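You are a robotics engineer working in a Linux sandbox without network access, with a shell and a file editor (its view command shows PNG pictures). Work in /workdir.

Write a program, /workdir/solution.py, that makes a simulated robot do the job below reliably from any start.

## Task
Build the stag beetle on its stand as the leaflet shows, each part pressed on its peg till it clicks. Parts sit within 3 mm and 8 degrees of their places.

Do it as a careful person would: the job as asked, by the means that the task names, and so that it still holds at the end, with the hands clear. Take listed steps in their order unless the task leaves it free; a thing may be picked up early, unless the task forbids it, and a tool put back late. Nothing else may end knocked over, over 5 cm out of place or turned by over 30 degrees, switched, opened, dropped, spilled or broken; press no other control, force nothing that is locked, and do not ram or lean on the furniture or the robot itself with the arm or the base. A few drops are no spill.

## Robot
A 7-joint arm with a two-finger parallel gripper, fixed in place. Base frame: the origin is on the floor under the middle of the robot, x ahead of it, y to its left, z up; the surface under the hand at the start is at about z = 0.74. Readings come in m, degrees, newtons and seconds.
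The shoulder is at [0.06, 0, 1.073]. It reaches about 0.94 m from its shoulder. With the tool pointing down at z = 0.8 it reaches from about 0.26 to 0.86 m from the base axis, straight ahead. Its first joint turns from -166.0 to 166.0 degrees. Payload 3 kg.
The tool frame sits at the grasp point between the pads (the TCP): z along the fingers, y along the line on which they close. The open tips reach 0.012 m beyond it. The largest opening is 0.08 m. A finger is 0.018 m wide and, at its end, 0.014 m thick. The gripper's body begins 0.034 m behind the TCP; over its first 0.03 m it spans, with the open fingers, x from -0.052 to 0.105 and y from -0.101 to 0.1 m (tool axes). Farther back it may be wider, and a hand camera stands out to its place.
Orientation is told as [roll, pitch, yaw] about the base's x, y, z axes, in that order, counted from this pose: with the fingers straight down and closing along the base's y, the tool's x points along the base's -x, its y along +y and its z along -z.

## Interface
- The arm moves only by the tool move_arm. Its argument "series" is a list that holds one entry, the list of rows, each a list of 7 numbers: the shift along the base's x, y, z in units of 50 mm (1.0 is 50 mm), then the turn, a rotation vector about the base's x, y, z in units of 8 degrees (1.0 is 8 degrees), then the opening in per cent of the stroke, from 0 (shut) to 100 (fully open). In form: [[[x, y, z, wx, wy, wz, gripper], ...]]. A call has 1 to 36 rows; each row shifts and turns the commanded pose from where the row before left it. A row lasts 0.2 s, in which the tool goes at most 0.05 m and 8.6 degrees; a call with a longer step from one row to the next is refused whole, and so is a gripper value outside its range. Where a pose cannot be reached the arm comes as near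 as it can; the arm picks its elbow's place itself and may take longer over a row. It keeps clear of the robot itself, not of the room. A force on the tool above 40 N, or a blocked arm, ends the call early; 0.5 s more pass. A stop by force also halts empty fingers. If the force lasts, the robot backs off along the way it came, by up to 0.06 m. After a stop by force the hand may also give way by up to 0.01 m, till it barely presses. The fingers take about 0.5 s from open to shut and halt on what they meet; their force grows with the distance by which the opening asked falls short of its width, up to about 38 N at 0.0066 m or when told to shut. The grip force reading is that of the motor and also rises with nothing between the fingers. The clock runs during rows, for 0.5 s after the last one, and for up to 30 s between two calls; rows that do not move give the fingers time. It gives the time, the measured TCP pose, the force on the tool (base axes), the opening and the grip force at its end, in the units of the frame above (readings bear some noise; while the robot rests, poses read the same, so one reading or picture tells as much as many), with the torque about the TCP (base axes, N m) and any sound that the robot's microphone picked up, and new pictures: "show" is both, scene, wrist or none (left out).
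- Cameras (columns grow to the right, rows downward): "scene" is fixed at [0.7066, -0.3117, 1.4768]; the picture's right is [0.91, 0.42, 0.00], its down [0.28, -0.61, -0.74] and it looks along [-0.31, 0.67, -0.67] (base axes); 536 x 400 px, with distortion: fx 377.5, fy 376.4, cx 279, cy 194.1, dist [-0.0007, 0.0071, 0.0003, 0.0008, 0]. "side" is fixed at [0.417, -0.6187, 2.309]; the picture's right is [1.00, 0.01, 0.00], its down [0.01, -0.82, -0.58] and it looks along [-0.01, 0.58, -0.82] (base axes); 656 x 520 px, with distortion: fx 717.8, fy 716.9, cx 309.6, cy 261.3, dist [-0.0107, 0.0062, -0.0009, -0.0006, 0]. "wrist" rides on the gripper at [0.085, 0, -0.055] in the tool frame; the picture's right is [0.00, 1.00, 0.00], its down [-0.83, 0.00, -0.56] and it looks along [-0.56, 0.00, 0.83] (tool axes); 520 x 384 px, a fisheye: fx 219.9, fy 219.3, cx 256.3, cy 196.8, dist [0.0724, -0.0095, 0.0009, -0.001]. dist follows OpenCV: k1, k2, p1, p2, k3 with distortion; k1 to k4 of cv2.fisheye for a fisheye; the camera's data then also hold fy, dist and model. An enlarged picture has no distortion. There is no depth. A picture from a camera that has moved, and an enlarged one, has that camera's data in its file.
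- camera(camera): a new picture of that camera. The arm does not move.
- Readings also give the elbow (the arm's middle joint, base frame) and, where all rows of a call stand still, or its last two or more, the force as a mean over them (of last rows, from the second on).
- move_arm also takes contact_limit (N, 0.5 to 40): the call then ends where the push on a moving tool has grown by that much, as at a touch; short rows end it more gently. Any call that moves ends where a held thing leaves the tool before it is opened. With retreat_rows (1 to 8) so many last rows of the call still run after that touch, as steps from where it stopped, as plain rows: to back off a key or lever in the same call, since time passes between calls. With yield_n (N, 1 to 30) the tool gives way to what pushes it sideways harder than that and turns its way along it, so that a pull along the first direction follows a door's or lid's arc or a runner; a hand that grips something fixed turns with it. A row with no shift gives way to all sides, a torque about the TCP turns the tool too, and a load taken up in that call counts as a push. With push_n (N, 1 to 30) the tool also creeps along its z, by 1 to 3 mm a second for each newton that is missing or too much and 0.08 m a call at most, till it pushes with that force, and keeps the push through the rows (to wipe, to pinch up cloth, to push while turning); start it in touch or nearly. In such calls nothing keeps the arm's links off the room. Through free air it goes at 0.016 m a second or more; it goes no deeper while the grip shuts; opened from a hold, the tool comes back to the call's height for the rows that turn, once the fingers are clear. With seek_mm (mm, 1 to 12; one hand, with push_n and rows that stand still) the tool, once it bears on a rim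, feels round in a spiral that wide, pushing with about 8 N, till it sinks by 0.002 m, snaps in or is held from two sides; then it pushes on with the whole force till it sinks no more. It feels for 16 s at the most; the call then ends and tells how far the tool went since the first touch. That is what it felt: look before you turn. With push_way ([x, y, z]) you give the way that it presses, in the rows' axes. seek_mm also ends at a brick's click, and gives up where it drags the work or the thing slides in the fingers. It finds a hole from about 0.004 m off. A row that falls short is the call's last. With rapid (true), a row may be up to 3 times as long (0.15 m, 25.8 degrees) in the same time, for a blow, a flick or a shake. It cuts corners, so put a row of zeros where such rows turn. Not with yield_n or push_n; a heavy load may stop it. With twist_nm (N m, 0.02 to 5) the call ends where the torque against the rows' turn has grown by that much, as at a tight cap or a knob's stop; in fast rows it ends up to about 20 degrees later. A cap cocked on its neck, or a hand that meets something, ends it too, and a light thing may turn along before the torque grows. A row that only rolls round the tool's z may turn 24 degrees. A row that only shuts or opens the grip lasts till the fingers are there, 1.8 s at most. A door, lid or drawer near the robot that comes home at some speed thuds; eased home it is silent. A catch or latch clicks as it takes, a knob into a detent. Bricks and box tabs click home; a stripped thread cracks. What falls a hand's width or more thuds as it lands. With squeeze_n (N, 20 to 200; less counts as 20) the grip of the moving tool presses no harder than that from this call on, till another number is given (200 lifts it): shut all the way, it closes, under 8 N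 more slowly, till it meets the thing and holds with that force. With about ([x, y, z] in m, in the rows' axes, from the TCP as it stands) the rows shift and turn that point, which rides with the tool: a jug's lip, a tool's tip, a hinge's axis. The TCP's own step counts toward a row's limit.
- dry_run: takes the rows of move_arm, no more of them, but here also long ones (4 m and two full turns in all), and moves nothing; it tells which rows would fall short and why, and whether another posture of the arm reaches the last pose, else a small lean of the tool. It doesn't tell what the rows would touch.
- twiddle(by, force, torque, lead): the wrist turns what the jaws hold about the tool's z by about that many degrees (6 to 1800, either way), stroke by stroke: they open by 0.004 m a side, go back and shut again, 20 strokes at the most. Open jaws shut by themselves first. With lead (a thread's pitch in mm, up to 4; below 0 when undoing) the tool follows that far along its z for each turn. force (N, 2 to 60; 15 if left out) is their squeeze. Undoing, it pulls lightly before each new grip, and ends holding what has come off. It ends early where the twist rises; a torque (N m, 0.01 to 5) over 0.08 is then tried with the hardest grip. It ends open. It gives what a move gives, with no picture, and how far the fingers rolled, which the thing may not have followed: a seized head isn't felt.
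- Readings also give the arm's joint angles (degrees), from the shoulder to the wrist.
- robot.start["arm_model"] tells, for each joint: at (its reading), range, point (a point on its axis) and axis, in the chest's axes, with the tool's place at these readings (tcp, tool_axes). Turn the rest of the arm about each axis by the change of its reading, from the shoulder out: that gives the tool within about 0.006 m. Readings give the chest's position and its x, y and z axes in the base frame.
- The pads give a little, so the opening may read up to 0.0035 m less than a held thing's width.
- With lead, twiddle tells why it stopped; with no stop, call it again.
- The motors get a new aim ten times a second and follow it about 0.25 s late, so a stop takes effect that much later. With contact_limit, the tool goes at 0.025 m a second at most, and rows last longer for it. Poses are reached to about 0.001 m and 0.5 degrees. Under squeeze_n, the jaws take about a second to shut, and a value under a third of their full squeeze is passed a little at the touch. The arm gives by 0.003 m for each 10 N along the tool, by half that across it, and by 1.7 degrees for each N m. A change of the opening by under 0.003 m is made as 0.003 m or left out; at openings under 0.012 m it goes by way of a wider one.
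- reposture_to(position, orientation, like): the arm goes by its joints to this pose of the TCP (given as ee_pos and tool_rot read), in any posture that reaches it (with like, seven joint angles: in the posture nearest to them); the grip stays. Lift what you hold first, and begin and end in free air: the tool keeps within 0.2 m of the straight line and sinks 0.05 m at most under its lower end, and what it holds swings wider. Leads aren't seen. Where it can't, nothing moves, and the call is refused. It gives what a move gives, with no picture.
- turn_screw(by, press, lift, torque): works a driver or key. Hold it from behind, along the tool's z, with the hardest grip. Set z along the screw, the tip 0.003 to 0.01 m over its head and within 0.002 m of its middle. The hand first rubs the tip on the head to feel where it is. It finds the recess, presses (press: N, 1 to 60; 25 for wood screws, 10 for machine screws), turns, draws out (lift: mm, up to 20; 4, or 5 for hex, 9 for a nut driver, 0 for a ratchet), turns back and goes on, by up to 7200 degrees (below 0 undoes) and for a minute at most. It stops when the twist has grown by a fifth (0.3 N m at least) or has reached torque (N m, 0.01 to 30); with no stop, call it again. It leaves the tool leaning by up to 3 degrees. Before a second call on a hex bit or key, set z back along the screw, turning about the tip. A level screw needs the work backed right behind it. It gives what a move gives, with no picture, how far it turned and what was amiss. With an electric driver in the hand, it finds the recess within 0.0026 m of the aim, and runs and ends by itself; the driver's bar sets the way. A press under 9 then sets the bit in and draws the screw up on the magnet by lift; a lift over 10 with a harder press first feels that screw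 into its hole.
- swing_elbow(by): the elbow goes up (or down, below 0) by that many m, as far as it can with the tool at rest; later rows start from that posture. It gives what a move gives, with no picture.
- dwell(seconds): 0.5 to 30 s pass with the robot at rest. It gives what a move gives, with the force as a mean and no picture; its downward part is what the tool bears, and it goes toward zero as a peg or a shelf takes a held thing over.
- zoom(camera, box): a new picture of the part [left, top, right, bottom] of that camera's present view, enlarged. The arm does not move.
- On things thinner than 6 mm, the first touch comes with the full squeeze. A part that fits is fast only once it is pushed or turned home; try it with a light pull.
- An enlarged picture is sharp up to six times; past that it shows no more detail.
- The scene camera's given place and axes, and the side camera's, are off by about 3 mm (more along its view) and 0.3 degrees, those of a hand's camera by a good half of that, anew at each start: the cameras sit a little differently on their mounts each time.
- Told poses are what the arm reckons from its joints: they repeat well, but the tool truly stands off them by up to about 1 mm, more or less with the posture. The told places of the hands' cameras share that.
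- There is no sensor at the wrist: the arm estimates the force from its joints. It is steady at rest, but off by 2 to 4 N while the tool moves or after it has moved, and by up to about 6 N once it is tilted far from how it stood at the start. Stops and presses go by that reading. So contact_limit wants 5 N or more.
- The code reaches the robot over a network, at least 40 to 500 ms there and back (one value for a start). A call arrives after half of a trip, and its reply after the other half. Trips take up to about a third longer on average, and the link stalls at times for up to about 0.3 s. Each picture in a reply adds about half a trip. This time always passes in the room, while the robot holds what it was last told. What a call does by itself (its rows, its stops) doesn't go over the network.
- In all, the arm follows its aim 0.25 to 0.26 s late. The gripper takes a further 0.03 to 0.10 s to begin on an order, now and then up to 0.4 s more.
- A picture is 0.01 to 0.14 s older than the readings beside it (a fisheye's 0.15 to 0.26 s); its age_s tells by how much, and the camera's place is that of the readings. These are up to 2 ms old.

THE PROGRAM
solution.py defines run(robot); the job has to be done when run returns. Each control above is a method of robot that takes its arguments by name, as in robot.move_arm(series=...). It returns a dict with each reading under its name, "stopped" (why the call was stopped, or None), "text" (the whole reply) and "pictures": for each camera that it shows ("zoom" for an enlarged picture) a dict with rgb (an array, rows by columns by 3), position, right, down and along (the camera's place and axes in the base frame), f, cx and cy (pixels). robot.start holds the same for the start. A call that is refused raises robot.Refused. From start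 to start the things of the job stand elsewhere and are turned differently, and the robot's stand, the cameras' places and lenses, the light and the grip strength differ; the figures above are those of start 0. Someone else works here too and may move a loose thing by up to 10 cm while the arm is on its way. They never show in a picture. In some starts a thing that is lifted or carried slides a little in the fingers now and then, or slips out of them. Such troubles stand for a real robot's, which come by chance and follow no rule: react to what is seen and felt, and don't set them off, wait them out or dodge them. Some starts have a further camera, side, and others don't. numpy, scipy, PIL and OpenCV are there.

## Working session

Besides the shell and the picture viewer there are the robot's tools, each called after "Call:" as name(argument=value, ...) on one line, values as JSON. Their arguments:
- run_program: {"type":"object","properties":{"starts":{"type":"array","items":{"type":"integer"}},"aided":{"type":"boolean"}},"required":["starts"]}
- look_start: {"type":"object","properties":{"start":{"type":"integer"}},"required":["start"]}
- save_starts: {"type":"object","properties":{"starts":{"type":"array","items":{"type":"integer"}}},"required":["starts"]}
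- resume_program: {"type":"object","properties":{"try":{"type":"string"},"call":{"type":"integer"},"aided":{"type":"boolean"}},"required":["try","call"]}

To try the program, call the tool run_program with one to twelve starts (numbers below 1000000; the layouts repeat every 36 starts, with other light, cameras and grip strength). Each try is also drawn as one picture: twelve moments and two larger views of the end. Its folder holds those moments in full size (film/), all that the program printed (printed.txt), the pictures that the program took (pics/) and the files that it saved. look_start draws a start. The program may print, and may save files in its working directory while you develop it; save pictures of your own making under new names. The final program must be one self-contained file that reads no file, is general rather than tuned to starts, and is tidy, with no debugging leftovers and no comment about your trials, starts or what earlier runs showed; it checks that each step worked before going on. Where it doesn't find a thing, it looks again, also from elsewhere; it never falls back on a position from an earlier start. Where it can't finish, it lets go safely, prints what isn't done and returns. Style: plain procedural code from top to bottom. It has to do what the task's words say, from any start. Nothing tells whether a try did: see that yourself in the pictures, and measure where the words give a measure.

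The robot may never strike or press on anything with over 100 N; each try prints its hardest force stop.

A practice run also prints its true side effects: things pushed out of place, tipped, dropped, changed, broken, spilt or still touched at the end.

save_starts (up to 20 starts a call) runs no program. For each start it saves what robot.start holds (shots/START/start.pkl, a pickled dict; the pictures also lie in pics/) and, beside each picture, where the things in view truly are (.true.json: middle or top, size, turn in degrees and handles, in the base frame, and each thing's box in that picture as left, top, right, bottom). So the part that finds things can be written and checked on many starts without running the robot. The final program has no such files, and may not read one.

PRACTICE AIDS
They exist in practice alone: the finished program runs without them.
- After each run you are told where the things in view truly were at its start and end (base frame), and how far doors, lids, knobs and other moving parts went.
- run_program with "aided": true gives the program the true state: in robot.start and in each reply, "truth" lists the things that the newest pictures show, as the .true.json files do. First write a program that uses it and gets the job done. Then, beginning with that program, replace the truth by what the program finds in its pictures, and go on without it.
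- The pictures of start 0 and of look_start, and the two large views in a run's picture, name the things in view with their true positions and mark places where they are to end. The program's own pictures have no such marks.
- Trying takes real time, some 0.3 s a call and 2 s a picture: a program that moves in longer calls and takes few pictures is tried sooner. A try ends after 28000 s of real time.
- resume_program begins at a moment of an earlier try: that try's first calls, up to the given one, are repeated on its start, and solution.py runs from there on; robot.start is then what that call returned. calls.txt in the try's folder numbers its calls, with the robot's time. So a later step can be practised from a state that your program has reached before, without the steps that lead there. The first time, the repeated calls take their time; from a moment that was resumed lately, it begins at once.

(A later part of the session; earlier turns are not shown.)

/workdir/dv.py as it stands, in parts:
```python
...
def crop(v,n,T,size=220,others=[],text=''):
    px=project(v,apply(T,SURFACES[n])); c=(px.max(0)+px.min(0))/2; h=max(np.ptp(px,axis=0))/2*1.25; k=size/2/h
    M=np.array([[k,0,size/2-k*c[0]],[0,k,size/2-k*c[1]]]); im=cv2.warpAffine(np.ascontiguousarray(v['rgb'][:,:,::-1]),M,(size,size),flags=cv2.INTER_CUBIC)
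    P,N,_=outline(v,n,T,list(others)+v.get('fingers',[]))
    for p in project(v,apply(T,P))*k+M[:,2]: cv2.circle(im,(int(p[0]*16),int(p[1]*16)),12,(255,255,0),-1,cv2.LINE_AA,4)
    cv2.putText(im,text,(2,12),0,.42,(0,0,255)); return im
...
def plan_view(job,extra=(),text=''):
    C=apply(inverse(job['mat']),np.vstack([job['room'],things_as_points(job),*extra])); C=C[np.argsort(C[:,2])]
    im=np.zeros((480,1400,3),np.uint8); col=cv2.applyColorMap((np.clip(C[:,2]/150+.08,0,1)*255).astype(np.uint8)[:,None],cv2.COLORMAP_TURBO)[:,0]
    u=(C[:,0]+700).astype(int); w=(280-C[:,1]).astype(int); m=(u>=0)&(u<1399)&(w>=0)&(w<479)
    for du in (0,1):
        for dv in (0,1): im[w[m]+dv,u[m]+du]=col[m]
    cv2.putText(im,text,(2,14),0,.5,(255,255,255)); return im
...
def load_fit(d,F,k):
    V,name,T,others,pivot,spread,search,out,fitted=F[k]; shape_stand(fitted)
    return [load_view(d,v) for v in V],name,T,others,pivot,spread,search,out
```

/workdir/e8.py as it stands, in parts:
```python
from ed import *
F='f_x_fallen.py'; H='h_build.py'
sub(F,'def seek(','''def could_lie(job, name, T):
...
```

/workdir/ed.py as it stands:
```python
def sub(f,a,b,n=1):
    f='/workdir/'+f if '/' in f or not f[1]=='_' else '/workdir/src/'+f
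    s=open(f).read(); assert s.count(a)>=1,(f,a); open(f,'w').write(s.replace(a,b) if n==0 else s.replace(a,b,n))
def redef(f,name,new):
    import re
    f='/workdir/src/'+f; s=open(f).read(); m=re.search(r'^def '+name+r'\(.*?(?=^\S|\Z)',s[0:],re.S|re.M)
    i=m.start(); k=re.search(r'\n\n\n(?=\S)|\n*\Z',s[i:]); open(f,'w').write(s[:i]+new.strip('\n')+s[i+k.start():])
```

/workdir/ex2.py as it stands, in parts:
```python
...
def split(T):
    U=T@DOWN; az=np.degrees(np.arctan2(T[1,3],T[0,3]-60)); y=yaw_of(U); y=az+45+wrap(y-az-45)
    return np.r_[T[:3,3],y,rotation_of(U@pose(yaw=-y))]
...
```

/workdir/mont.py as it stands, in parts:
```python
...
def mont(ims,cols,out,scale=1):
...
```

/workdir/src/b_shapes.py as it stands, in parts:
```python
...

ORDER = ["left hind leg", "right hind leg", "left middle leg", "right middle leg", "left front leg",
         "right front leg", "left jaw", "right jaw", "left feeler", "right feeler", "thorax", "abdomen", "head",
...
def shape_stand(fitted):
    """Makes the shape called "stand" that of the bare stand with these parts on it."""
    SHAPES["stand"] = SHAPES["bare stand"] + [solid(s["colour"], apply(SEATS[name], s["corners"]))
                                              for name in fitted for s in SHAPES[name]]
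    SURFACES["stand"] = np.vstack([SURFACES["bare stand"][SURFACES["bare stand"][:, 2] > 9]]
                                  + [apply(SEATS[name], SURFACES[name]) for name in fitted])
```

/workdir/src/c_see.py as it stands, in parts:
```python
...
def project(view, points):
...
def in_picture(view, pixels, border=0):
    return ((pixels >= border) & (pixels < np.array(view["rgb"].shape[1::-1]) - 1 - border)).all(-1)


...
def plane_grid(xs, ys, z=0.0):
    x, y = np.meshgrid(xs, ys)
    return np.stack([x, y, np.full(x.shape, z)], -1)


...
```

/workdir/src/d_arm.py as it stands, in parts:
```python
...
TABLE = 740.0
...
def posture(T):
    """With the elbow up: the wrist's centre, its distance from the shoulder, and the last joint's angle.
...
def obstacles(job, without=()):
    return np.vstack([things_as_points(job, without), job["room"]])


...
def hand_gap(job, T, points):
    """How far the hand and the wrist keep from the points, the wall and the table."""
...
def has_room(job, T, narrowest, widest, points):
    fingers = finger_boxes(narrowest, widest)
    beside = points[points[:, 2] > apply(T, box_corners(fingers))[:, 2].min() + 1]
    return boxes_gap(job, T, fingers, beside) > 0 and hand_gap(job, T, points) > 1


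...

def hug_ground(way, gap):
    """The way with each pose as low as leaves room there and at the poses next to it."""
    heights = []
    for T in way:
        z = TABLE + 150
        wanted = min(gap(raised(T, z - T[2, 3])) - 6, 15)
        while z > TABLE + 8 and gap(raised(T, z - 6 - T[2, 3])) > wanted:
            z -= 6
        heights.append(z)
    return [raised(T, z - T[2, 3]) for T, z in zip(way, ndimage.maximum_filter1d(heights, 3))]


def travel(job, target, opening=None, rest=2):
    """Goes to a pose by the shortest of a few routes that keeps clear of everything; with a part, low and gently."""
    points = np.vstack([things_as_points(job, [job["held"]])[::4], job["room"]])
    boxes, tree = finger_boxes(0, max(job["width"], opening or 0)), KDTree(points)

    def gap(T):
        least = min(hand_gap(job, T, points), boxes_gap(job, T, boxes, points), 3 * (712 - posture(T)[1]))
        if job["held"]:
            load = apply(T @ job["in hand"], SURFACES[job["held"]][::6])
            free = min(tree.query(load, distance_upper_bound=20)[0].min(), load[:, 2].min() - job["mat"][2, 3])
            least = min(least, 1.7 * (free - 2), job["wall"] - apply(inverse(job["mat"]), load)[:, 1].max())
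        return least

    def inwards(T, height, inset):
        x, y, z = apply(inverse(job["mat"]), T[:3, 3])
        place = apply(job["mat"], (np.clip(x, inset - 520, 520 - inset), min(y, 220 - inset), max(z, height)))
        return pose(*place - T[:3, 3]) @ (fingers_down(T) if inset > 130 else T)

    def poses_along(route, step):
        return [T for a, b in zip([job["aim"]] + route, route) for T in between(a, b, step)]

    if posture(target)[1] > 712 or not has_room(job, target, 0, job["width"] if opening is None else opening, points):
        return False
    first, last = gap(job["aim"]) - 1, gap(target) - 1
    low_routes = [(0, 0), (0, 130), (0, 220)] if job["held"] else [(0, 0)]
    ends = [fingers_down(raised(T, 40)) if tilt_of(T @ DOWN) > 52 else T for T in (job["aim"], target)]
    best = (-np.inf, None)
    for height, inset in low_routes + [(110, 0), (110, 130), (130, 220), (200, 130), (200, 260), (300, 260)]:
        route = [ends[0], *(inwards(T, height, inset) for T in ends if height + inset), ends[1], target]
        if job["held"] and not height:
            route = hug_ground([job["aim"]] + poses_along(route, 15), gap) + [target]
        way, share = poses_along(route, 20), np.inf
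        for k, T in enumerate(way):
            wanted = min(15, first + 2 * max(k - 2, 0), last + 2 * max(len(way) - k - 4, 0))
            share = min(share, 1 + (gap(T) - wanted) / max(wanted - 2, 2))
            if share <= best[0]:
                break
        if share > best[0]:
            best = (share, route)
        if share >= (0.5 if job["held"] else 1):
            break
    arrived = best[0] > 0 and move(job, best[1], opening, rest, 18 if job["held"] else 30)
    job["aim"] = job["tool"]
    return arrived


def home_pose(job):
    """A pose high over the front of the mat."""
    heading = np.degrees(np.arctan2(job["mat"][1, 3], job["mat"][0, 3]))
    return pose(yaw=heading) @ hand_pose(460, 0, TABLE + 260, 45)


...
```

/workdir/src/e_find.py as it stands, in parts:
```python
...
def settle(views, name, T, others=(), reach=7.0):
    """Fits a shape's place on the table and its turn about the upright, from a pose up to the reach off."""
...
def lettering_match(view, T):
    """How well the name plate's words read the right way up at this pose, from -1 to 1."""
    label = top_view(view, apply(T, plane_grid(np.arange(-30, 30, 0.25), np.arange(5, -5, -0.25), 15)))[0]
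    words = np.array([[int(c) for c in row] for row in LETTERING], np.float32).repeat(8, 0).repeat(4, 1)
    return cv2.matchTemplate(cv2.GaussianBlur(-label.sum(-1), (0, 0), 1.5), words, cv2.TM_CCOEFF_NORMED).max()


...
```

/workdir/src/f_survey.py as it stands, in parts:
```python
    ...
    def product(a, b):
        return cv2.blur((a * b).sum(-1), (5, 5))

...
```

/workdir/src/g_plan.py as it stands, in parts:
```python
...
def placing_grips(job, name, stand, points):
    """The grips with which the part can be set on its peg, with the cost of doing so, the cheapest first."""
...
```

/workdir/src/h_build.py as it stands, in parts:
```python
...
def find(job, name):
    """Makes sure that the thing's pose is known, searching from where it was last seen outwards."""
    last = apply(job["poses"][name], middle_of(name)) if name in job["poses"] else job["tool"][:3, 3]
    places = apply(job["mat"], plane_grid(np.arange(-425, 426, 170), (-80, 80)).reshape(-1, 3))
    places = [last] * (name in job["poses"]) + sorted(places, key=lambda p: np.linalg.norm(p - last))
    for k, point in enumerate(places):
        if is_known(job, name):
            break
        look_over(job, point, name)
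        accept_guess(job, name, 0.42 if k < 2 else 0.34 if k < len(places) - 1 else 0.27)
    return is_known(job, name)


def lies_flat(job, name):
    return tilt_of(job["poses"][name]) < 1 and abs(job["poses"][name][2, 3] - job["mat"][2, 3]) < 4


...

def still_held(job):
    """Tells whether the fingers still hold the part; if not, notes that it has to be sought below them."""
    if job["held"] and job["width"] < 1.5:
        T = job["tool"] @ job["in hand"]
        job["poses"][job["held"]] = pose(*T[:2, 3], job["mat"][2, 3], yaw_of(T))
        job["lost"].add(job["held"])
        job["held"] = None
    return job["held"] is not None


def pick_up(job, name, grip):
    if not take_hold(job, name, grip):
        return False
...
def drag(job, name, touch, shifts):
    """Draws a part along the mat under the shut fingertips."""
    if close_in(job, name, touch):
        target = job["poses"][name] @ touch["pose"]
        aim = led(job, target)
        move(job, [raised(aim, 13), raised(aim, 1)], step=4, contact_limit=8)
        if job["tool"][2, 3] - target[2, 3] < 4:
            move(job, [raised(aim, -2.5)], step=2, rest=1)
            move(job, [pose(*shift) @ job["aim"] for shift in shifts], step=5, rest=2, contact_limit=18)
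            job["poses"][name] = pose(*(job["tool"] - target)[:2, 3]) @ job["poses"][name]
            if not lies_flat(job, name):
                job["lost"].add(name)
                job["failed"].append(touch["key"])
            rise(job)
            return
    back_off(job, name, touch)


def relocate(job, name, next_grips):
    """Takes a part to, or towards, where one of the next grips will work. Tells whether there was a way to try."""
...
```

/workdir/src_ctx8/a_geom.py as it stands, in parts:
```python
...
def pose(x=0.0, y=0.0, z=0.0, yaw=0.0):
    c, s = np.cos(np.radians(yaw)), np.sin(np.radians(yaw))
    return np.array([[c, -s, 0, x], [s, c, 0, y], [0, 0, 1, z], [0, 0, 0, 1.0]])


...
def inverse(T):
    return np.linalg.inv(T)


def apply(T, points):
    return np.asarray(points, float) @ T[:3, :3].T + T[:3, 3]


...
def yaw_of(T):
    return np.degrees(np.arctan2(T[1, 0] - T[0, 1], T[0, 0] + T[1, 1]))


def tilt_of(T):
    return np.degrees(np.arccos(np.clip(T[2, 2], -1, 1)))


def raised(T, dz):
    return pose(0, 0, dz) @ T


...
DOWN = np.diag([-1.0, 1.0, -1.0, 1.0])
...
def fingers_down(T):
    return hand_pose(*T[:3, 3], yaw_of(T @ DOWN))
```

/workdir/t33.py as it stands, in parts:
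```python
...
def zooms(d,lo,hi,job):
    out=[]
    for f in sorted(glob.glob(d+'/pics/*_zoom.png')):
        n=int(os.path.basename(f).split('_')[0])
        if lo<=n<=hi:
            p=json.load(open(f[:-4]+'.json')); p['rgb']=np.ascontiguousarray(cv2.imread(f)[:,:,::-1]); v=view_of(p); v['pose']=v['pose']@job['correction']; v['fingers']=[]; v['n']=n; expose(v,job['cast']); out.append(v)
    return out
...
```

View /workdir/v/a.png

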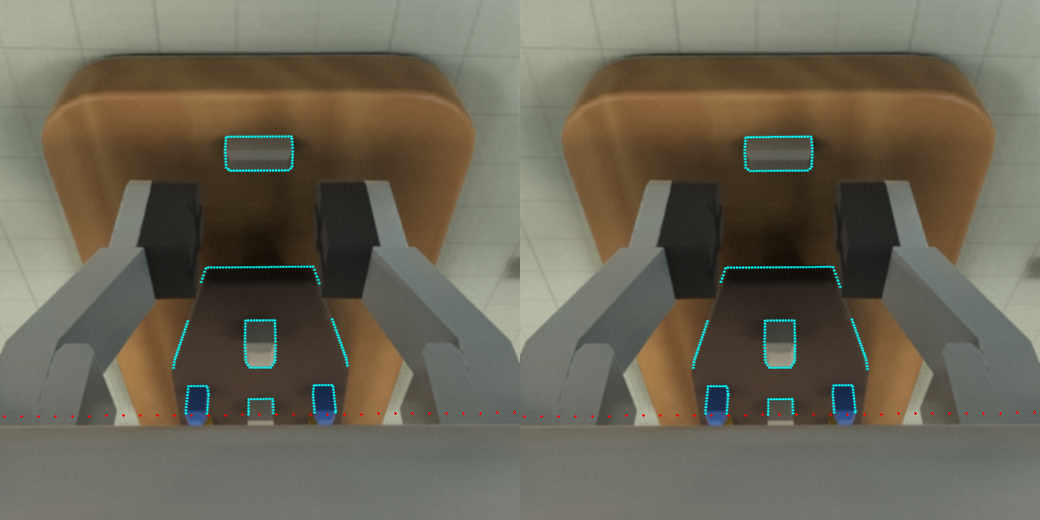

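```bash
cd /workdir && cat > t39.py <<'EOF'
exec(open('dv.py').read())
job=pickle.load(open('runs/040_start79/job257.pkl','rb')); shape_stand(job['fitted']); name='left front leg'
mat=job['mat']
def M(T): return apply(inverse(mat),T[:3,3]).round().tolist(),round(yaw_of(T@DOWN)),round(tilt_of(T@DOWN)),np.round(posture(T)[1:]).tolist()
def move(job,targets,*a,**k): print('move',len(targets)); return True
def pick_up(job,name,grip):
    job['held'],job['grip'],job['source']=name,grip,job['poses'].pop(name); job['in hand']=inverse(grip['pose']); job['tool']=job['aim']=raised(job['source']@grip['pose'],12); job['width']=6.2; print('from',M(job['aim'])); return True
src=open('src/d_arm.py').read(); i=src.index('def travel'); j=src.index('def home_pose')
exec(src[i:j].replace("    if posture(target)[1] > 712","    print('to',M(target),has_room(job, target, 0, job['width'], points))\n    if posture(target)[1] > 712").replace("        if share > best[0]:","        print(height,inset,round(share,2),k,len(way),round(gap(T),1),round(wanted,1),M(T),round(hand_gap(job,T,points)))\n        if share > best[0]:"))
points=obstacles(job,[name]); grips=placing_grips(job,name,job['poses']['stand'],points)
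im=plan_view(job); cv2.imwrite('v/a.png',im)
relocate(job,name,grips)
EOF
python3 t39.py; python3 tr.py runs/040_start79 342 350
```

```text
from ([-129.0, 17.0, 25.0], 34, 0, [449.0, -4.0])
to ([-141.0, 32.0, 31.0], 54, 0, [467.0, -23.0]) True
0 0 0.36 6 7 20 15 ([-141.0, 32.0, 31.0], 54, 0, [467.0, -23.0]) 34
0 130 0.36 0 9 6.7 15 ([-129.0, 17.0, 43.0], 34, 0, [446.0, -4.0]) 35
0 220 0.4 12 13 20 15 ([-141.0, 32.0, 31.0], 54, 0, [467.0, -23.0]) 34
110 0 0.38 0 12 6.9 15 ([-129.0, 17.0, 42.0], 34, 0, [446.0, -4.0]) 35
110 130 0.38 0 12 6.9 15 ([-129.0, 17.0, 42.0], 34, 0, [446.0, -4.0]) 35
130 220 0.19 0 15 4.5 15 ([-129.0, 15.0, 43.0], 34, 0, [443.0, -3.0]) 35
200 130 0.37 0 21 6.8 15 ([-129.0, 17.0, 45.0], 34, 0, [445.0, -4.0]) 35
200 260 -0.06 0 23 1.2 15 ([-129.0, 12.0, 43.0], 34, 0, [441.0, -3.0]) 35
300 260 0.15 0 32 3.9 15 ([-129.0, 14.0, 44.0], 34, 0, [442.0, -3.0]) 35
move 10
move 1
move 1
move 0
move 1
#342  rise<drag r2 t999 p[611.3,-114.9,800.9] F[-2,-1,1] w0.0
  relocate right wing True
== right front leg real1577s lost[] call342
  NO WAY TO SET UPRIGHT left jaw
  drag: right front leg (20.4, 5.5, 3.0) lean0 cost2 at[136, 30, 7]
#343  travel<close_in r16 t1013 p[499.4,13.3,819.4] F[-0,1,-1] w0.0 q[0,12,1,148,-1,19,92]
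#345  close_in<drag r4 c8 t1016 p[499,11.7,778.8] F[1,0,2] w0.0
#347  drag<relocate r4 c8 t1018 p[500.2,11.3,764.7] F[2,1,2] w0.0
#348  drag<relocate r3 t1019 p[500.1,11.4,763.5] F[0,1,2] w0.0 STOP stopped in row 3: the force on the tool passed its limit at 40 N (the 
#349  drag<relocate r7 c18 t1021 p[510.1,-8.5,763.4] F[-0,0,2] w0.0
#350  rise<drag r2 t1022 p[509.6,-8.5,813.1] F[0,-0,-0] w0.0
  relocate right front leg True
== right front leg real1598s lost[] call350
  NO WAY TO SET UPRIGHT left jaw
  take_hold: right front leg (-2, 0, 0.0) lean32 cost16 at[158, 41, 7]
```

View /workdir/v/a.png

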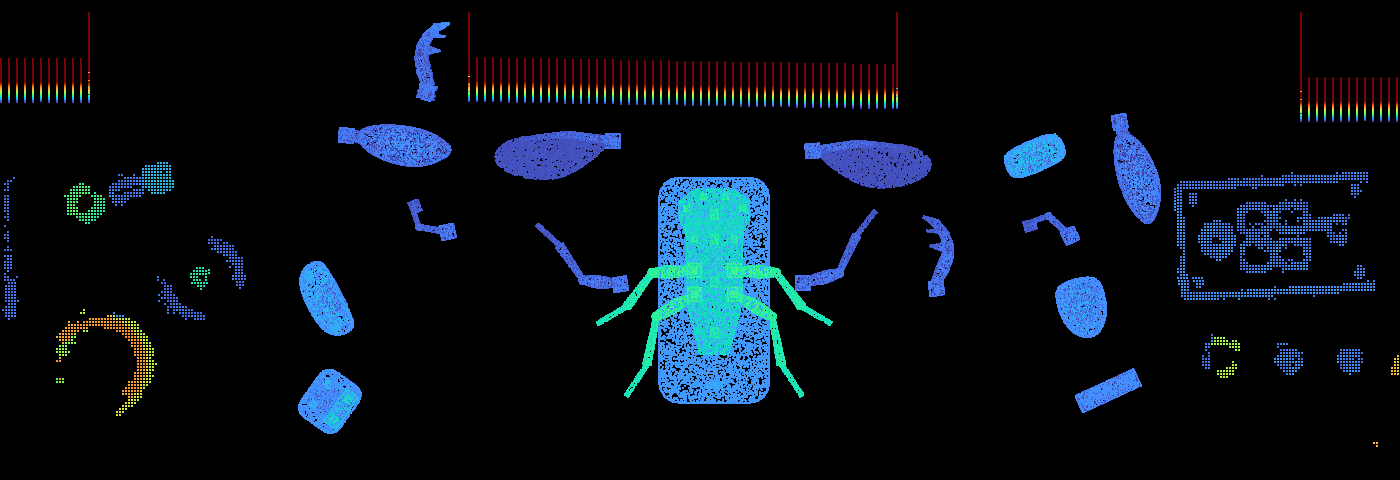

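```bash
cd /workdir && grep -n "passed its" runs/040_start79/trace.txt | cut -c1-200; sed -n '347,351p' runs/040_start79/calls.txt | cut -c1-600; n=$(grep "passed its" runs/040_start79/trace.txt | head -1 | cut -d' ' -f1 | tr -d '#'); python3 tr.py runs/040_start79 $((n-6)) $((n+3)); grep -l "passed its" runs/*/trace.txt
```

```text
221:#159  press<press_with_fingertips r5 c30 t504 p[485.0,141.5,798.8] F[-4.0,-0.0,26.0] w0.0 HEARD snap STOP stopped in row 4: the force on the tool passed its limit at 40 N (the 
564:#348  drag<relocate r3 t1019 p[500.1,11.4,763.5] F[0.0,1.0,2.0] w0.0 STOP stopped in row 3: the force on the tool passed its limit at 40 N (the 
347 1017.8 s move_arm
348 1018.8 s move_arm
349 1020.7 s move_arm
350 1021.7 s move_arm
351 1025.8 s move_arm
#153  rise<set_in_place r2 t496 p[482.8,139.1,828.6] F[1,0,0] w23.0
== left hind leg real803s lost[] call153
#155  travel<press_with_fingertips r2 t497 p[483.5,141.6,822] F[-1,1,-1] w0.0 q[-17,15,31,146,-22,21,-55]
#156  press_with_fingertips<fasten r3 c8 t499 p[484.3,140.9,805.7] F[1,1,1] w0.0
#157  press<press_with_fingertips r10 c30 t502 p[485.3,141.8,799.7] F[1,-2,13] w0.0 [left hind leg (438,176,783,-91,0)]
#158  press<press_with_fingertips r5 c30 t503 p[485.3,141.7,799.6] F[1,-1,18] w0.0
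#159  press<press_with_fingertips r5 c30 t504 p[485,141.5,798.8] F[-4,-0,26] w0.0 HEARD snap STOP stopped in row 4: the force on the tool passed its limit at 40 N (the 
#160  press<press_with_fingertips r2 t505 p[485.1,141.4,798.8] F[1,1,5] w0.0
#161  rise<press_with_fingertips r2 t506 p[485,141.5,829.7] F[0,-1,-2] w0.0
== right hind leg real813s lost[] call161
  NO WAY TO SET UPRIGHT left jaw
  take_hold: right hind leg (-3.5, 0, 0.0) lean8 cost4 at[163, -107, 6]
#162  travel<close_in r24 t514 p[403.6,30.1,815.2] F[1,0,1] w23.0 q[-14,4,19,162,16,19,39]
runs/030_start4/trace.txt
runs/035_start70/trace.txt
runs/040_start79/trace.txt
```

```bash
cd /workdir && python3 - <<'EOF'
from ed import *
redef('d_arm.py','hug_ground','''
def hug_ground(way, gap, under):
    """The way with each pose as low as leaves room there and at the poses next to it, under or over what juts out."""
    heights = []
    for T in way:
        levels = TABLE + np.arange(6, 151, 6)
        wanted = min(gap(raised(T, levels[-1] - T[2, 3])) - 6, 15)
        change = next((z for z in (levels if under else levels[::-1])
                       if (gap(raised(T, z - T[2, 3])) > wanted) == under), levels[0])
        heights.append(change if under else change + 6)
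    return [raised(T, z - T[2, 3]) for T, z in zip(way, ndimage.maximum_filter1d(heights, 3))]
''')
sub('d_arm.py','''    low_routes = [(0, 0), (0, 130), (0, 220)] if job["held"] else [(0, 0)]
''','''    low_routes = [(0, 0), (1, 0), (0, 130), (1, 130), (0, 220)] if job["held"] else [(0, 0)]
''')
EOF
python3 - <<'EOF'
import re
s=open('/workdir/src/d_arm.py').read()
a=s.index('    low_routes = [(0, 0), (1, 0)'); b=s.index('        way, share = poses_along(route, 20)')
s=s[:a]+'''    ends = [fingers_down(raised(T, 40)) if tilt_of(T @ DOWN) > 52 else T for T in (job["aim"], target)]

    def routes():
        for height, inset in [(0, 0), (0, 130), (0, 220), (110, 0), (110, 130), (130, 220), (200, 130), (200, 260),
                              (300, 260)]:
            route = [ends[0], *(inwards(T, height, inset) for T in ends if height + inset), ends[1], target]
            if job["held"] and not height:
                for under in (False, True):
                    yield hug_ground([job["aim"]] + poses_along(route, 15), gap, under) + [target]
            elif height or not inset:
                yield route

    best = (-np.inf, None)
    for route in routes():
'''+s[b:]
open('/workdir/src/d_arm.py','w').write(s)
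EOF
cd /workdir; sed -i 's/print(height,inset,round/print(round/' t39.py; python3 t39.py
```

```text
from ([-129.0, 17.0, 25.0], 34, 0, [449.0, -4.0])
to ([-141.0, 32.0, 31.0], 54, 0, [467.0, -23.0]) True
0.36 6 7 20 15 ([-141.0, 32.0, 31.0], 54, 0, [467.0, -23.0]) 34
1.11 4 5 20 15 ([-141.0, 32.0, 31.0], 54, 0, [467.0, -23.0]) 34
move 5
move 1
move 1
move 0
move 1
```

```bash
cd /workdir && python3 - <<'EOF'
from ed import *
sub('d_arm.py','for under in (False, True):','for under in (True, False):')
redef('h_build.py','still_held','''
def still_held(job):
    """Tells whether the fingers still hold the part; if not, notes that it has to be sought a little way back."""
    if job["held"] and job["width"] < 1.5:
        T = job["tool"] @ job["in hand"]
        back = (job["source"] - T)[:2, 3]
        place = T[:2, 3] + back * min(50 / (np.linalg.norm(back) + 1), 1)
        job["poses"][job["held"]] = pose(*place, job["mat"][2, 3], yaw_of(T))
        job["lost"].add(job["held"])
        job["held"] = None
    return job["held"] is not None
''')
sub('h_build.py','''    places = apply(job["mat"], plane_grid(np.arange(-425, 426, 170), (-80, 80)).reshape(-1, 3))
''','''    places = apply(job["mat"], [*product(range(-425, 426, 170), (-80, 80), [0]), *product((-470, -300, 300, 470), [190], [0])])
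''')
sub('h_build.py','''    if not lies_flat(job, name):
        return False
''','''    if not lies_flat(job, name):
        job["lost"].add(name)
        job["failed"].append(name)
        return True
''')
sub('h_build.py','move(job, [raised(aim, -2.5)], step=2, rest=1)','move(job, [raised(aim, -2.5)], step=1, rest=1)')
EOF
./build.sh dev
```

```text
(no output)
```

Call:
run_program(starts=[77,78,79,80], aided=true)

```text
start 77: the program ran to its end; ended at 1562 s after 730 calls; force stops 0; side effects: none; picture: runs/041_start77/film.png
truly, at the start (base frame, m): beetle stand middle [0.437, 0.414, 0.762], turned -43.0 degrees; beetle abdomen middle [0.629, 0.033, 0.751], turned 55.0 degrees; beetle thorax middle [0.12, 0.624, 0.759], turned 25.0 degrees; neck shield middle [0.748, 0.131, 0.754], turned -81.0 degrees; beetle head middle [0.267, 0.719, 0.752], turned -44.0 degrees; name plate middle [0.653, 0.119, 0.747], turned -74.0 degrees; left front leg middle [0.34, 0.521, 0.746], turned -37.0 degrees; left middle leg middle [0.187, 0.526, 0.746], turned -57.0 degrees; left hind leg middle [0.242, 0.447, 0.746], turned -73.0 degrees; left jaw middle [0.294, 0.586, 0.746], turned -48.0 degrees; left feeler middle [0.237, 0.634, 0.746], turned -21.0 degrees; left wing middle [0.382, 0.632, 0.745], turned -51.0 degrees; left wing case middle [0.364, 0.756, 0.748], turned 138.0 degrees; right front leg middle [0.574, 0.324, 0.746], turned -42.0 degrees; right middle leg middle [0.55, 0.163, 0.746], turned -41.0 degrees; right hind leg middle [0.481, 0.219, 0.746], turned -5.0 degrees
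truly, at the end (base frame, m): beetle stand middle [0.424, 0.401, 0.762], turned -44.0 degrees; beetle abdomen middle [0.391, 0.366, 0.787], turned -44.0 degrees; beetle thorax middle [0.43, 0.406, 0.796], turned -44.0 degrees; neck shield middle [0.458, 0.436, 0.79], turned -44.0 degrees; beetle head middle [0.482, 0.461, 0.788], turned -44.0 degrees; name plate middle [0.358, 0.332, 0.766], turned -44.0 degrees; left front leg middle [0.443, 0.497, 0.782], turned -44.0 degrees; left middle leg middle [0.374, 0.442, 0.782], turned -43.0 degrees; left hind leg middle [0.351, 0.399, 0.782], turned -44.0 degrees; left jaw middle [0.497, 0.505, 0.782], turned -44.0 degrees; left feeler middle [0.462, 0.499, 0.782], turned -44.0 degrees; left wing middle [0.361, 0.433, 0.8], turned -44.0 degrees; left wing case middle [0.401, 0.464, 0.814], turned -44.0 degrees; right front leg middle [0.519, 0.423, 0.782], turned -44.0 degrees; right middle leg middle [0.467, 0.353, 0.782], turned -45.0 degrees; right hind leg middle [0.427, 0.328, 0.782], turned -41.0 degrees
The beetle is built.

start 78: the program ran to its end; ended at 1231 s after 566 calls; force stops 0; side effects: none; picture: runs/041_start78/film.png
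truly, at the start (base frame, m): beetle stand middle [0.486, 0.297, 0.762], turned -50.0 degrees; beetle abdomen middle [0.757, 0.165, 0.751], turned 44.0 degrees; beetle thorax middle [0.191, 0.578, 0.759], turned 23.0 degrees; neck shield middle [0.674, 0.014, 0.754], turned 34.0 degrees; beetle head middle [0.298, 0.662, 0.752], turned -124.0 degrees; name plate middle [0.855, 0.288, 0.747], turned 17.0 degrees; left front leg middle [0.434, 0.428, 0.746], turned -39.0 degrees; left middle leg middle [0.296, 0.423, 0.746], turned -53.0 degrees; left hind leg middle [0.329, 0.364, 0.746], turned -75.0 degrees; left jaw middle [0.372, 0.75, 0.746], turned -59.0 degrees; left feeler middle [0.314, 0.559, 0.746], turned -86.0 degrees; left wing middle [0.485, 0.515, 0.745], turned -37.0 degrees; left wing case middle [0.421, 0.619, 0.748], turned -131.0 degrees; right front leg middle [0.623, 0.246, 0.746], turned -44.0 degrees; right middle leg middle [0.733, 0.285, 0.746], turned 126.0 degrees; right hind leg middle [0.547, 0.154, 0.746], turned -9.0 degrees
truly, at the end (base frame, m): beetle stand middle [0.484, 0.295, 0.762], turned -50.0 degrees; beetle abdomen middle [0.447, 0.264, 0.787], turned -48.0 degrees; beetle thorax middle [0.49, 0.3, 0.796], turned -50.0 degrees; neck shield middle [0.522, 0.326, 0.79], turned -51.0 degrees; beetle head middle [0.548, 0.348, 0.788], turned -50.0 degrees; name plate middle [0.41, 0.233, 0.766], turned -50.0 degrees; left front leg middle [0.513, 0.388, 0.782], turned -50.0 degrees; left middle leg middle [0.439, 0.342, 0.782], turned -50.0 degrees; left hind leg middle [0.411, 0.301, 0.782], turned -50.0 degrees; left jaw middle [0.568, 0.39, 0.782], turned -50.0 degrees; left feeler middle [0.532, 0.387, 0.782],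 turned -50.0 degrees; left wing middle [0.425, 0.333, 0.8], turned -50.0 degrees; left wing case middle [0.468, 0.36, 0.814], turned -51.0 degrees; right front leg middle [0.581, 0.306, 0.782], turned -50.0 degrees; right middle leg middle [0.521, 0.242, 0.782], turned -51.0 degrees; right hind leg middle [0.476, 0.222, 0.782], turned -51.0 degrees
The beetle is built.

start 79: the program ran to its end; ended at 1462 s after 685 calls; force stops 1, the hardest at 40 N; side effects: none; picture: runs/041_start79/film.png
truly, at the start (base frame, m): beetle stand middle [0.507, 0.122, 0.762], turned -91.0 degrees; beetle abdomen middle [0.469, -0.246, 0.751], turned -75.0 degrees; beetle thorax middle [0.374, 0.509, 0.759], turned 143.0 degrees; neck shield middle [0.622, -0.198, 0.754], turned 113.0 degrees; beetle head middle [0.476, 0.513, 0.752], turned 27.0 degrees; name plate middle [0.387, -0.27, 0.747], turned 114.0 degrees; left front leg middle [0.518, 0.253, 0.746], turned -82.0 degrees; left middle leg middle [0.429, 0.379, 0.746], turned -80.0 degrees; left hind leg middle [0.39, 0.275, 0.746], turned -120.0 degrees; left jaw middle [0.719, 0.408, 0.746], turned -104.0 degrees; left feeler middle [0.556, 0.406, 0.746], turned -78.0 degrees; left wing middle [0.621, 0.281, 0.745], turned -93.0 degrees; left wing case middle [0.632, 0.444, 0.748], turned 87.0 degrees; right front leg middle [0.527, 0.0, 0.746], turned -90.0 degrees; right middle leg middle [0.42, -0.133, 0.746], turned -77.0 degrees; right hind leg middle [0.39, -0.025, 0.746], turned -51.0 degrees
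truly, at the end (base frame, m): beetle stand middle [0.486, 0.122, 0.762], turned -91.0 degrees; beetle abdomen middle [0.437, 0.123, 0.787], turned -92.0 degrees; beetle thorax middle [0.494, 0.122, 0.796], turned -91.0 degrees; neck shield middle [0.535, 0.122, 0.79], turned -91.0 degrees; beetle head middle [0.57, 0.121, 0.788], turned -91.0 degrees; name plate middle [0.39, 0.123, 0.766], turned -91.0 degrees; left front leg middle [0.569, 0.174, 0.782], turned -91.0 degrees; left middle leg middle [0.482, 0.187, 0.782], turned -91.0 degrees; left hind leg middle [0.434, 0.174, 0.782], turned -91.0 degrees; left jaw middle [0.612, 0.14, 0.782], turned -91.0 degrees; left feeler middle [0.583, 0.161, 0.782], turned -91.0 degrees; left wing middle [0.465, 0.19, 0.8], turned -91.0 degrees; left wing case middle [0.516, 0.183, 0.814], turned -90.0 degrees; right front leg middle [0.567, 0.068, 0.782], turned -91.0 degrees; right middle leg middle [0.48, 0.057, 0.782], turned -91.0 degrees; right hind leg middle [0.433, 0.072, 0.782], turned -91.0 degrees
The beetle is built.

start 80: the program ran to its end; ended at 1298 s after 612 calls; force stops 2, the hardest at 42 N; side effects: none; picture: runs/041_start80/film.png
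truly, at the start (base frame, m): beetle stand middle [0.523, 0.175, 0.762], turned -90.0 degrees; beetle abdomen middle [0.553, -0.222, 0.751], turned 26.0 degrees; beetle thorax middle [0.459, 0.537, 0.759], turned 167.0 degrees; neck shield middle [0.645, -0.181, 0.754], turned -83.0 degrees; beetle head middle [0.443, 0.627, 0.752], turned 25.0 degrees; name plate middle [0.456, -0.208, 0.747], turned 125.0 degrees; left front leg middle [0.557, 0.312, 0.746], turned -82.0 degrees; left middle leg middle [0.487, 0.424, 0.746], turned -92.0 degrees; left hind leg middle [0.439, 0.319, 0.746], turned -120.0 degrees; left jaw middle [0.59, 0.552, 0.746], turned 101.0 degrees; left feeler middle [0.572, 0.45, 0.746], turned -86.0 degrees; left wing middle [0.667, 0.317, 0.745], turned 97.0 degrees; left wing case middle [0.7, 0.457, 0.748], turned -12.0 degrees; right front leg middle [0.567, 0.041, 0.746], turned -91.0 degrees; right middle leg middle [0.396, -0.092, 0.746], turned 133.0 degrees; right hind leg middle [0.441, 0.05, 0.746], turned 101.0 degrees
truly, at the end (base frame, m): beetle stand middle [0.521, 0.176, 0.762], turned -90.0 degrees; beetle abdomen middle [0.473, 0.176, 0.787], turned -90.0 degrees; beetle thorax middle [0.529, 0.176, 0.796], turned -90.0 degrees; neck shield middle [0.57, 0.176, 0.79], turned -90.0 degrees; beetle head middle [0.605, 0.175, 0.788], turned -90.0 degrees; name plate middle [0.425, 0.176, 0.765], turned 90.0 degrees; left front leg middle [0.603, 0.228, 0.782], turned -90.0 degrees; left middle leg middle [0.517, 0.241, 0.782], turned -90.0 degrees; left hind leg middle [0.469, 0.227, 0.782], turned -90.0 degrees; left jaw middle [0.647, 0.195, 0.782], turned -90.0 degrees; left feeler middle [0.618, 0.216, 0.782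], turned -90.0 degrees; left wing middle [0.667, 0.317, 0.745], turned 97.0 degrees; left wing case middle [0.7, 0.457, 0.748], turned -12.0 degrees; right front leg middle [0.603, 0.123, 0.782], turned -90.0 degrees; right middle leg middle [0.516, 0.111, 0.782], turned -91.0 degrees; right hind leg middle [0.469, 0.125, 0.782], turned -91.0 degrees
Not fitted: name plate, left wing, right wing, left wing case, right wing case
```

```bash
cd /workdir; for s in 77 78 79 80; do echo "--- $s"; python3 tr.py runs/041_start$s | cut -c1-1100; done
```

```text
--- 77
survey True [] table 739.29 corr [0.4, -0.5, -2.8] [-0.18, 0.13, 0.19]
left hind leg #30: take(stand h90 l0) take(h180 l0) seek left hind leg 0.86 at[266.0,429.0,746.0] tilt0 truth(266,428,746,-73,0) look HOLD FAILED |51 take(h180 l8) rel[0.2,0.1,3.0] | snap24
left front leg #159: take(h164 l8) relocate left front leg True |171 take(h180 l0) rel[-0.1,0.4,3.4] | snap21
thorax #339: take(h90 l0) rel[0.4,-0.2,1.8]p5 snap18 |
abdomen #361: take(h270 l0) #376:contact@wiggle_down rel[0.5,5.5,9.0] rel[0.2,1.0,1.6] snap21 |
name plate #440: take(h90 l0) #448:: the held thing left the tool; t@travel TRAVEL FAILED LOWER FAILED |448 lost['name plate'] seek name plate 0.72 at[511.0,263.0,748.0] tilt99 truth(510,263,749,-51,90) look drag(h-1 l11) seek name plate 0.77 at[531.0,243.0,748.0] tilt92 truth(530,243,749,-52,91) look |472 take(h0 l-48) tumble w64 from(42,0) to(-20,0) tilt28 seek name plate 0.77 at[547.0,233.0,747.0] tilt0 truth(546,233,747,-54,0) look |492 take(h90 l0) #500:: the held thing left the tool; t@travel TRAVEL FAILED LOWER FAILED |504 lost['name plate'] seek name plate 0.90 at[505.0,305.0,746.0] tilt178 truth(503,305,747,-59,180) look take(h0 l156) tumble w18 from(-24,0) to(90,-10) tilt66 TRAVEL FAILED tumble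 w18 from(-24,0) to(-24,0) tilt180 TRAVEL FAILED seek name plate 0.73 at[505.0,306.0,746.0] tilt102 truth(504,306,747,-58,180) look |533 drag(h-1 l-23) seek name plate 0.89 at[538.0,273.0
left wing #593: drag(h-1 l0) relocate left wing True |601 take(h175 l24) rel[0.3,-0.1,4.2] #619:contact@set_in_place |621 snap24
end real1580s
--- 78
survey True [] table 739.95 corr [-0.1, 1.3, -0.7] [0.08, -0.1, 0.15]
left front leg #136: drag(left wing h-1 l0) relocate left wing True |144 drag(right wing h-1 l0) relocate right wing True |152 take(h115 l0) relocate left front leg True |164 take(h180 l8) rel[0.1,0.4,3.4] | snap23
abdomen #359: take(h90 l0) #374:contact@wiggle_down rel[0.4,0.7,5.1] snap14 |
left wing #457: take(h175 l0) rel[0.8,0.3,3.3] #473:contact@set_in_place |475 snap25
end real1146s
--- 79
survey True [] table 739.06 corr [0.2, -0.7, 3.7] [-0.31, 0.11, -0.39]
left hind leg #30: take(stand h90 l0) take(h180 l0) rel[1.1,-0.2,3.4] | snap29 #64: the force on the tool passed its@press
right middle leg #119: take(right front leg h16 l0) relocate right front leg True |131 take(h0 l0) rel[-0.7,-0.0,5.4] | snap22
left front leg #158: relocate left wing False take(h115 l0) relocate left front leg True |170 relocate left wing False take(h180 l8) rel[0.4,-0.1,3.0] | snap27
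left jaw #230: drag(left wing h-1 l0) TRAVEL FAILED seek left wing 0.69 at[636.0,228.0,745.0] tilt0 truth(636,229,745,-94,0) look relocate left wing True |243 drag(left wing h-1 l0) relocate left wing True |252 take(h90 l-16) rel[0.1,-0.6,3.0] | snap24
right jaw #279: take(h90 l0) #287: the held thing left the tool; th@travel TRAVEL FAILED LOWER FAILED |287 lost['right jaw'] TRAVEL FAILED seek right jaw 0.69 at[534.0,-76.0,748.0] tilt6 truthNone look take(h90 l0) |307 take(h90 l0) rel[-0.1,0.3,5.0] | snap21
thorax #387: take(h90 l0) #399:contact@lower_onto_peg LOWER FAILED #403:contact@lay_down |405 take(h90 l0) #413:: the held thing left the tool; t@travel TRAVEL FAILED LOWER FAILED #416:contact@lay_down |418 take(h90 l0) seek thorax 0.61 at[350.0,520.0,758.0] tilt0 truth(350,521,759,139,0) look HOLD FAILED |430 take(h90 l0) rel[0.2,0.2,1.9] snap17 |
head #477: take(h180 l0) #493:contact@wiggle_down rel[0.5,0.2,5.5] snap10 |
neck shield #499: take(h270 l0) TRAVEL FAILED TRAVEL FAILED seek neck shield 0.92 at[622.0,-198.0,752.0] tilt0 truth(622,-198,754,113,0) look HOLD FAILED |511 take(h270 l0) rel[0.3,-2.3,2.3] snap19 |
name plate #534: take(h180 l0) relocate name plate True |547 take(h270 l8) #561:contact@wiggle_down rel[0.4,-0.2,1.3] snap10 |
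left wing #567: take(h175 l8) #575: the held thing left the tool; th@travel TRAVEL FAILED LOWER FAILED |575 lost['left wing'] TRAVEL FAILED seek left wing 0.65 at[526.0,270.0,744.0] tilt0 truth(526,271,745,-95,0) look take(h175 l40) rel[-0.3,-0.4,3.0] | snap22
right wing #609: take(h5 l32) rel[-0.1,-0.3,4.2] #625:contact@set_in_place |627 snap18
end real1508s
--- 80
survey True [] table 739.68 corr [-0.8, -1.6, -1.1] [-0.12, -0.07, 0.05]
left front leg #138: take(h115 l0) relocate left front leg True |150 take(h180 l0) rel[0.0,-0.2,3.9] | snap23
right front leg #177: relocate right wing False take(h65 l0) relocate right front leg True |189 drag(right wing h-1 l0) relocate right wing True |197 drag(right wing h-1 l-0) relocate right wing True |205 take(h0 l8) rel[-0.0,-0.1,2.7] | snap23
head #386: take(h180 l0) #402:contact@wiggle_down rel[0.1,0.8,6.1] snap11 |
name plate #431: take(h90 l0) rel[1.5,0.3,1.4] #451: the force on the tool passed its@press |454 |464 |474 |485 |495 |506 #515: the force on the tool passed its@press |516 |527 |538 |549 |559 |569 |579 |589 |600
end real1285s
```

```bash
cd /workdir && python3 tr.py runs/041_start80 431 456 -f | cut -c1-170; ls runs/041_start80/pics | awk -F_ '$1>428 && $1<458 && /png/' | tr '\n' ' '
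```

```text
    fit192 stand [-0.18,0.33,0] [-0,-0,0.1] share 0.88
    fit193 neck shield [0.03,0.19,0] [-0,0,0] share 0.87
== name plate real951s lost[] call431
  take_hold: name plate (0, 0, 90.0) lean0 cost0 at[386, -93, 8]
#432  travel<close_in r22 t970 p[456.9,-208,808.7] F[-0,-0,1] w72.7 q[-36,15,7,146,-6,18,-57]
    fit194 name plate [-0.5,-0.58,0] [-0,0,0.4] share 0.99
#434  close_in<take_hold r4 c8 t973 p[456,-208.3,770.7] F[-1,1,2] w72.7
    fit195 name plate [-0.16,-0.15,0.34] [-0,0,-0] share 0.95
    fit196 name plate [0.1,-0.3,-0] [-0,0,-0] share 0.98
#436  take_hold<pick_up r6 c8 t975 p[456.7,-209.7,755.3] F[-1,1,0] w72.7
#437  take_hold<pick_up r1 t977 p[456.7,-209.6,755.4] F[-1,1,1] w63.1
#438  pick_up<work_on r2 t978 p[456.1,-209,766.9] F[-0,-0,-0] w63.1 [name plate (457,-209,759,125,0)]
#439  travel<lower_onto_peg r34 t986 p[422.9,172.6,818.2] F[0,0,-1] w63.1 q[20,8,4,155,-4,16,28] [name plate (423,173,810,90,0)]
    fit197 name plate [-0.23,-0.57,-0] [0,0,0.1] share 0.87
    hold 0.87
    fit198 stand [0.4,-0.13,0] [0,0,-0.1] share 0.68
    sight True rel[1.4,-0.7,45][-0.1,-0.3,0] grip[-0.3,0.1,0.4][-0.2,0,0]
#441  lower_onto_peg<set_in_place r4 c8 t989 p[423.7,173.9,784] F[-1,1,-0] w63.1 [name plate (423,174,776,90,0)]
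    fit199 name plate [0.21,-0.19,0] [-0,0.1,0.1] share 0.92
    hold 0.92
    fit200 stand [0.01,-0.65,-0] [0,0,-0.8] share 0.61
    sight True rel[0.3,0.6,10.8][0.1,-0.1,0.7] grip[-0.1,-0.1,0.4][-0.2,0.1,0.1]
    fit201 stand [-0.05,-0.46,0.48] [0,-0,0.8] share 0.48
    fit202 stand [-0.06,-0.04,0] [0,-0,0.8] share 0.47
#443  wiggle_down<lower_onto_peg r3 c6 t992 p[422.9,174.8,782.1] F[-1,-0,0] w63.1 [name plate (423,175,774,90,0)]
#444  wiggle_down<lower_onto_peg r3 c6 t993 p[423.2,174.5,781.6] F[-1,-1,1] w63.1
#445  wiggle_down<lower_onto_peg r29 c12 t999 p[422.7,173.8,774.7] F[0,-3,2] w63.1 [name plate (423,174,767,90,0)]
    fit203 name plate [-0.24,-0.05,0] [0,0.1,0] share 0.82
    hold 0.82
    fit204 stand [-0.99,-0.52,-0] [0,-0,0.2] share 0.55
    sight True rel[1.5,0.3,1.4][-0.1,-0.1,-0.3] grip[-0.4,-0.1,0.5][-0.2,0.2,0.2]
#447  press<lower_onto_peg r6 c30 t1002 p[423.2,174.1,774.5] F[-2,-4,11] w63.1
#448  press<lower_onto_peg r5 c30 t1004 p[423.2,174.2,774.2] F[-2,-3,15] w63.1
#449  press<lower_onto_peg r5 c30 t1005 p[423.2,174,773.4] F[-2,-3,18] w63.1 [name plate (423,175,765,90,0)]
#450  press<lower_onto_peg r5 c30 t1007 p[423.2,174,773.3] F[-3,-5,26] w63.1
#451  press<lower_onto_peg r5 c30 t1008 p[423.1,174.2,774.9] F[1,1,-0] w63.1 STOP stopped in row 2: the force on the tool passed its limit at 42 N (the  [name plate (423,
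#452  press<lower_onto_peg r2 t1009 p[423.3,174.3,774.4] F[-1,-1,7] w63.1
#453  rise<set_in_place r1 t1011 p[423.1,174.3,774.4] F[0,-1,-0] w73.2
#454  rise<set_in_place r2 t1012 p[423.2,174.6,804.1] F[-2,-0,-1] w73.2
== name plate real1010s lost[] call454
    fit205 stand [0.11,0.95,0] [0,0,-0.1] share 0.61
    fit206 name plate [0.74,1,0.61] [-0.6,-0.2,0.3] share 0.86
#456  travel<press_with_fingertips r2 t1014 p[424.1,175.2,806.9] F[0,-1,-0] w0.0 q[20,11,4,154,-4,13,29]
430_zoom.png 432_zoom.png 434_zoom.png 441_zoom.png 443_zoom.png 448_zoom.png 453_zoom.png 455_zoom.png 457_zoom.png 
```

```bash
cd /workdir && cat > t40.py <<'EOF'
from t33 import *
ims=[]
for d in sorted(glob.glob('runs/04[01]_start*')+glob.glob('runs/039_start*')):
    j=sorted(glob.glob(d+'/job*.pkl'),key=lambda f:int(f.split('job')[1][:-4]))[0]
    job=pickle.load(open(j,'rb')); T=job['poses']['name plate']; out=[]
    for v in zooms(d,0,26,job):
        if in_picture(v,project(v,apply(T,(0,0,15))),25):
            U=settle([v],'name plate',T); out.append(np.round([lettering_match(v,U),lettering_match(v,U@pose(yaw=180))],2).tolist())
            if '80' in d: ims.append(crop(v,'name plate',U,240))
    F=pickle.load(open(d+'/fits.pkl','rb')); K=[k for k,f in enumerate(F) if f[1]=='name plate'][:4]; close=[]
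    for k in K:
        V,name,_,_,_,_,_,U=load_fit(d,F,k); v=V[-1]; close.append(np.round([lettering_match(v,U),lettering_match(v,U@pose(yaw=180))],2).tolist())
        if '80' in d: ims.append(crop(v,name,U,240))
    print(d[5:],out,close)
mont(ims,4,'v/a.png')
EOF
python3 t40.py
```

```text
039_start63 [[0.4300000071525574, -0.03999999910593033], [0.6800000071525574, 0.2800000011920929], [0.6700000166893005, 0.23999999463558197], [0.6299999952316284, 0.10000000149011612]] [[0.75, 0.23999999463558197], [0.7200000286102295, 0.23999999463558197], [0.7099999785423279, 0.23999999463558197], [0.550000011920929, 0.12999999523162842]]
039_start67 [[0.1599999964237213, -0.09000000357627869], [0.6700000166893005, 0.2800000011920929], [0.6499999761581421, 0.23999999463558197], [0.7599999904632568, 0.23000000417232513]] [[0.3700000047683716, -0.05000000074505806], [0.5799999833106995, 0.05999999865889549], [0.5699999928474426, 0.05999999865889549], [0.6899999976158142, 0.1899999976158142]]
040_start72 [[0.699999988079071, 0.27000001072883606], [0.699999988079071, 0.27000001072883606], [0.75, 0.25], [0.7400000095367432, 0.25999999046325684], [0.7400000095367432, 0.23999999463558197]] [[0.7200000286102295, 0.27000001072883606], [0.6700000166893005, 0.27000001072883606], [0.6700000166893005, 0.27000001072883606], [0.6700000166893005, 0.15000000596046448]]
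040_start75 [[0.6600000262260437, 0.30000001192092896], [0.6700000166893005, 0.25999999046325684], [0.30000001192092896, 0.2800000011920929]] [[0.7099999785423279, 0.2800000011920929], [0.6499999761581421, 0.28999999165534973], [0.6499999761581421, 0.28999999165534973], [0.6700000166893005, 0.17000000178813934]]
040_start76 [[0.7400000095367432, 0.20000000298023224], [0.46000000834465027, 0.28999999165534973], [0.75, 0.25999999046325684], [0.7799999713897705, 0.25999999046325684]] [[0.75, 0.18000000715255737], [0.7300000190734863, 0.14000000059604645], [0.7200000286102295, 0.12999999523162842], [0.699999988079071, 0.1899999976158142]]
040_start77 [[0.5600000023841858, 0.07999999821186066], [0.6100000143051147, 0.1599999964237213], [0.5899999737739563, 0.20000000298023224]] []
040_start78 [[0.5, 0.28999999165534973], [0.5299999713897705, 0.30000001192092896]] []
040_start79 [[0.4099999964237213, 0.3100000023841858], [0.6800000071525574, 0.30000001192092896], [0.7300000190734863, 0.23000000417232513], [0.7400000095367432, 0.20000000298023224], [0.0, 0.17000000178813934]] []
041_start77 [[0.5600000023841858, 0.07000000029802322], [0.6000000238418579, 0.14000000059604645], [0.5799999833106995, 0.20999999344348907]] [[0.7799999713897705, 0.2199999988079071], [0.7599999904632568, 0.1899999976158142], [0.75, 0.18000000715255737], [0.20000000298023224, -0.12999999523162842]]
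041_start78 [[0.5299999713897705, 0.30000001192092896], [0.5400000214576721, 0.28999999165534973]] [[0.6600000262260437, 0.27000001072883606], [0.5099999904632568, -0.029999999329447746], [0.5099999904632568, -0.019999999552965164], [0.25999999046325684, 0.11999999731779099]]
041_start79 [[0.4099999964237213, 0.3100000023841858], [0.6800000071525574, 0.28999999165534973], [0.7300000190734863, 0.23000000417232513], [0.7400000095367432, 0.20000000298023224], [-0.0, 0.17000000178813934]] [[0.5799999833106995, 0.25], [0.4699999988079071, 0.23999999463558197], [0.44999998807907104, 0.23999999463558197], [0.7599999904632568, 0.23999999463558197]]
041_start80 [[0.28999999165534973, 0.7099999785423279], [0.27000001072883606, 0.75], [0.25, 0.44999998807907104], [0.07999999821186066, 0.5899999737739563], [0.25, 0.1899999976158142]] [[0.25, 0.75], [0.2199999988079071, 0.7300000190734863], [0.2199999988079071, 0.7200000286102295], [0.14000000059604645, 0.7099999785423279]]
```

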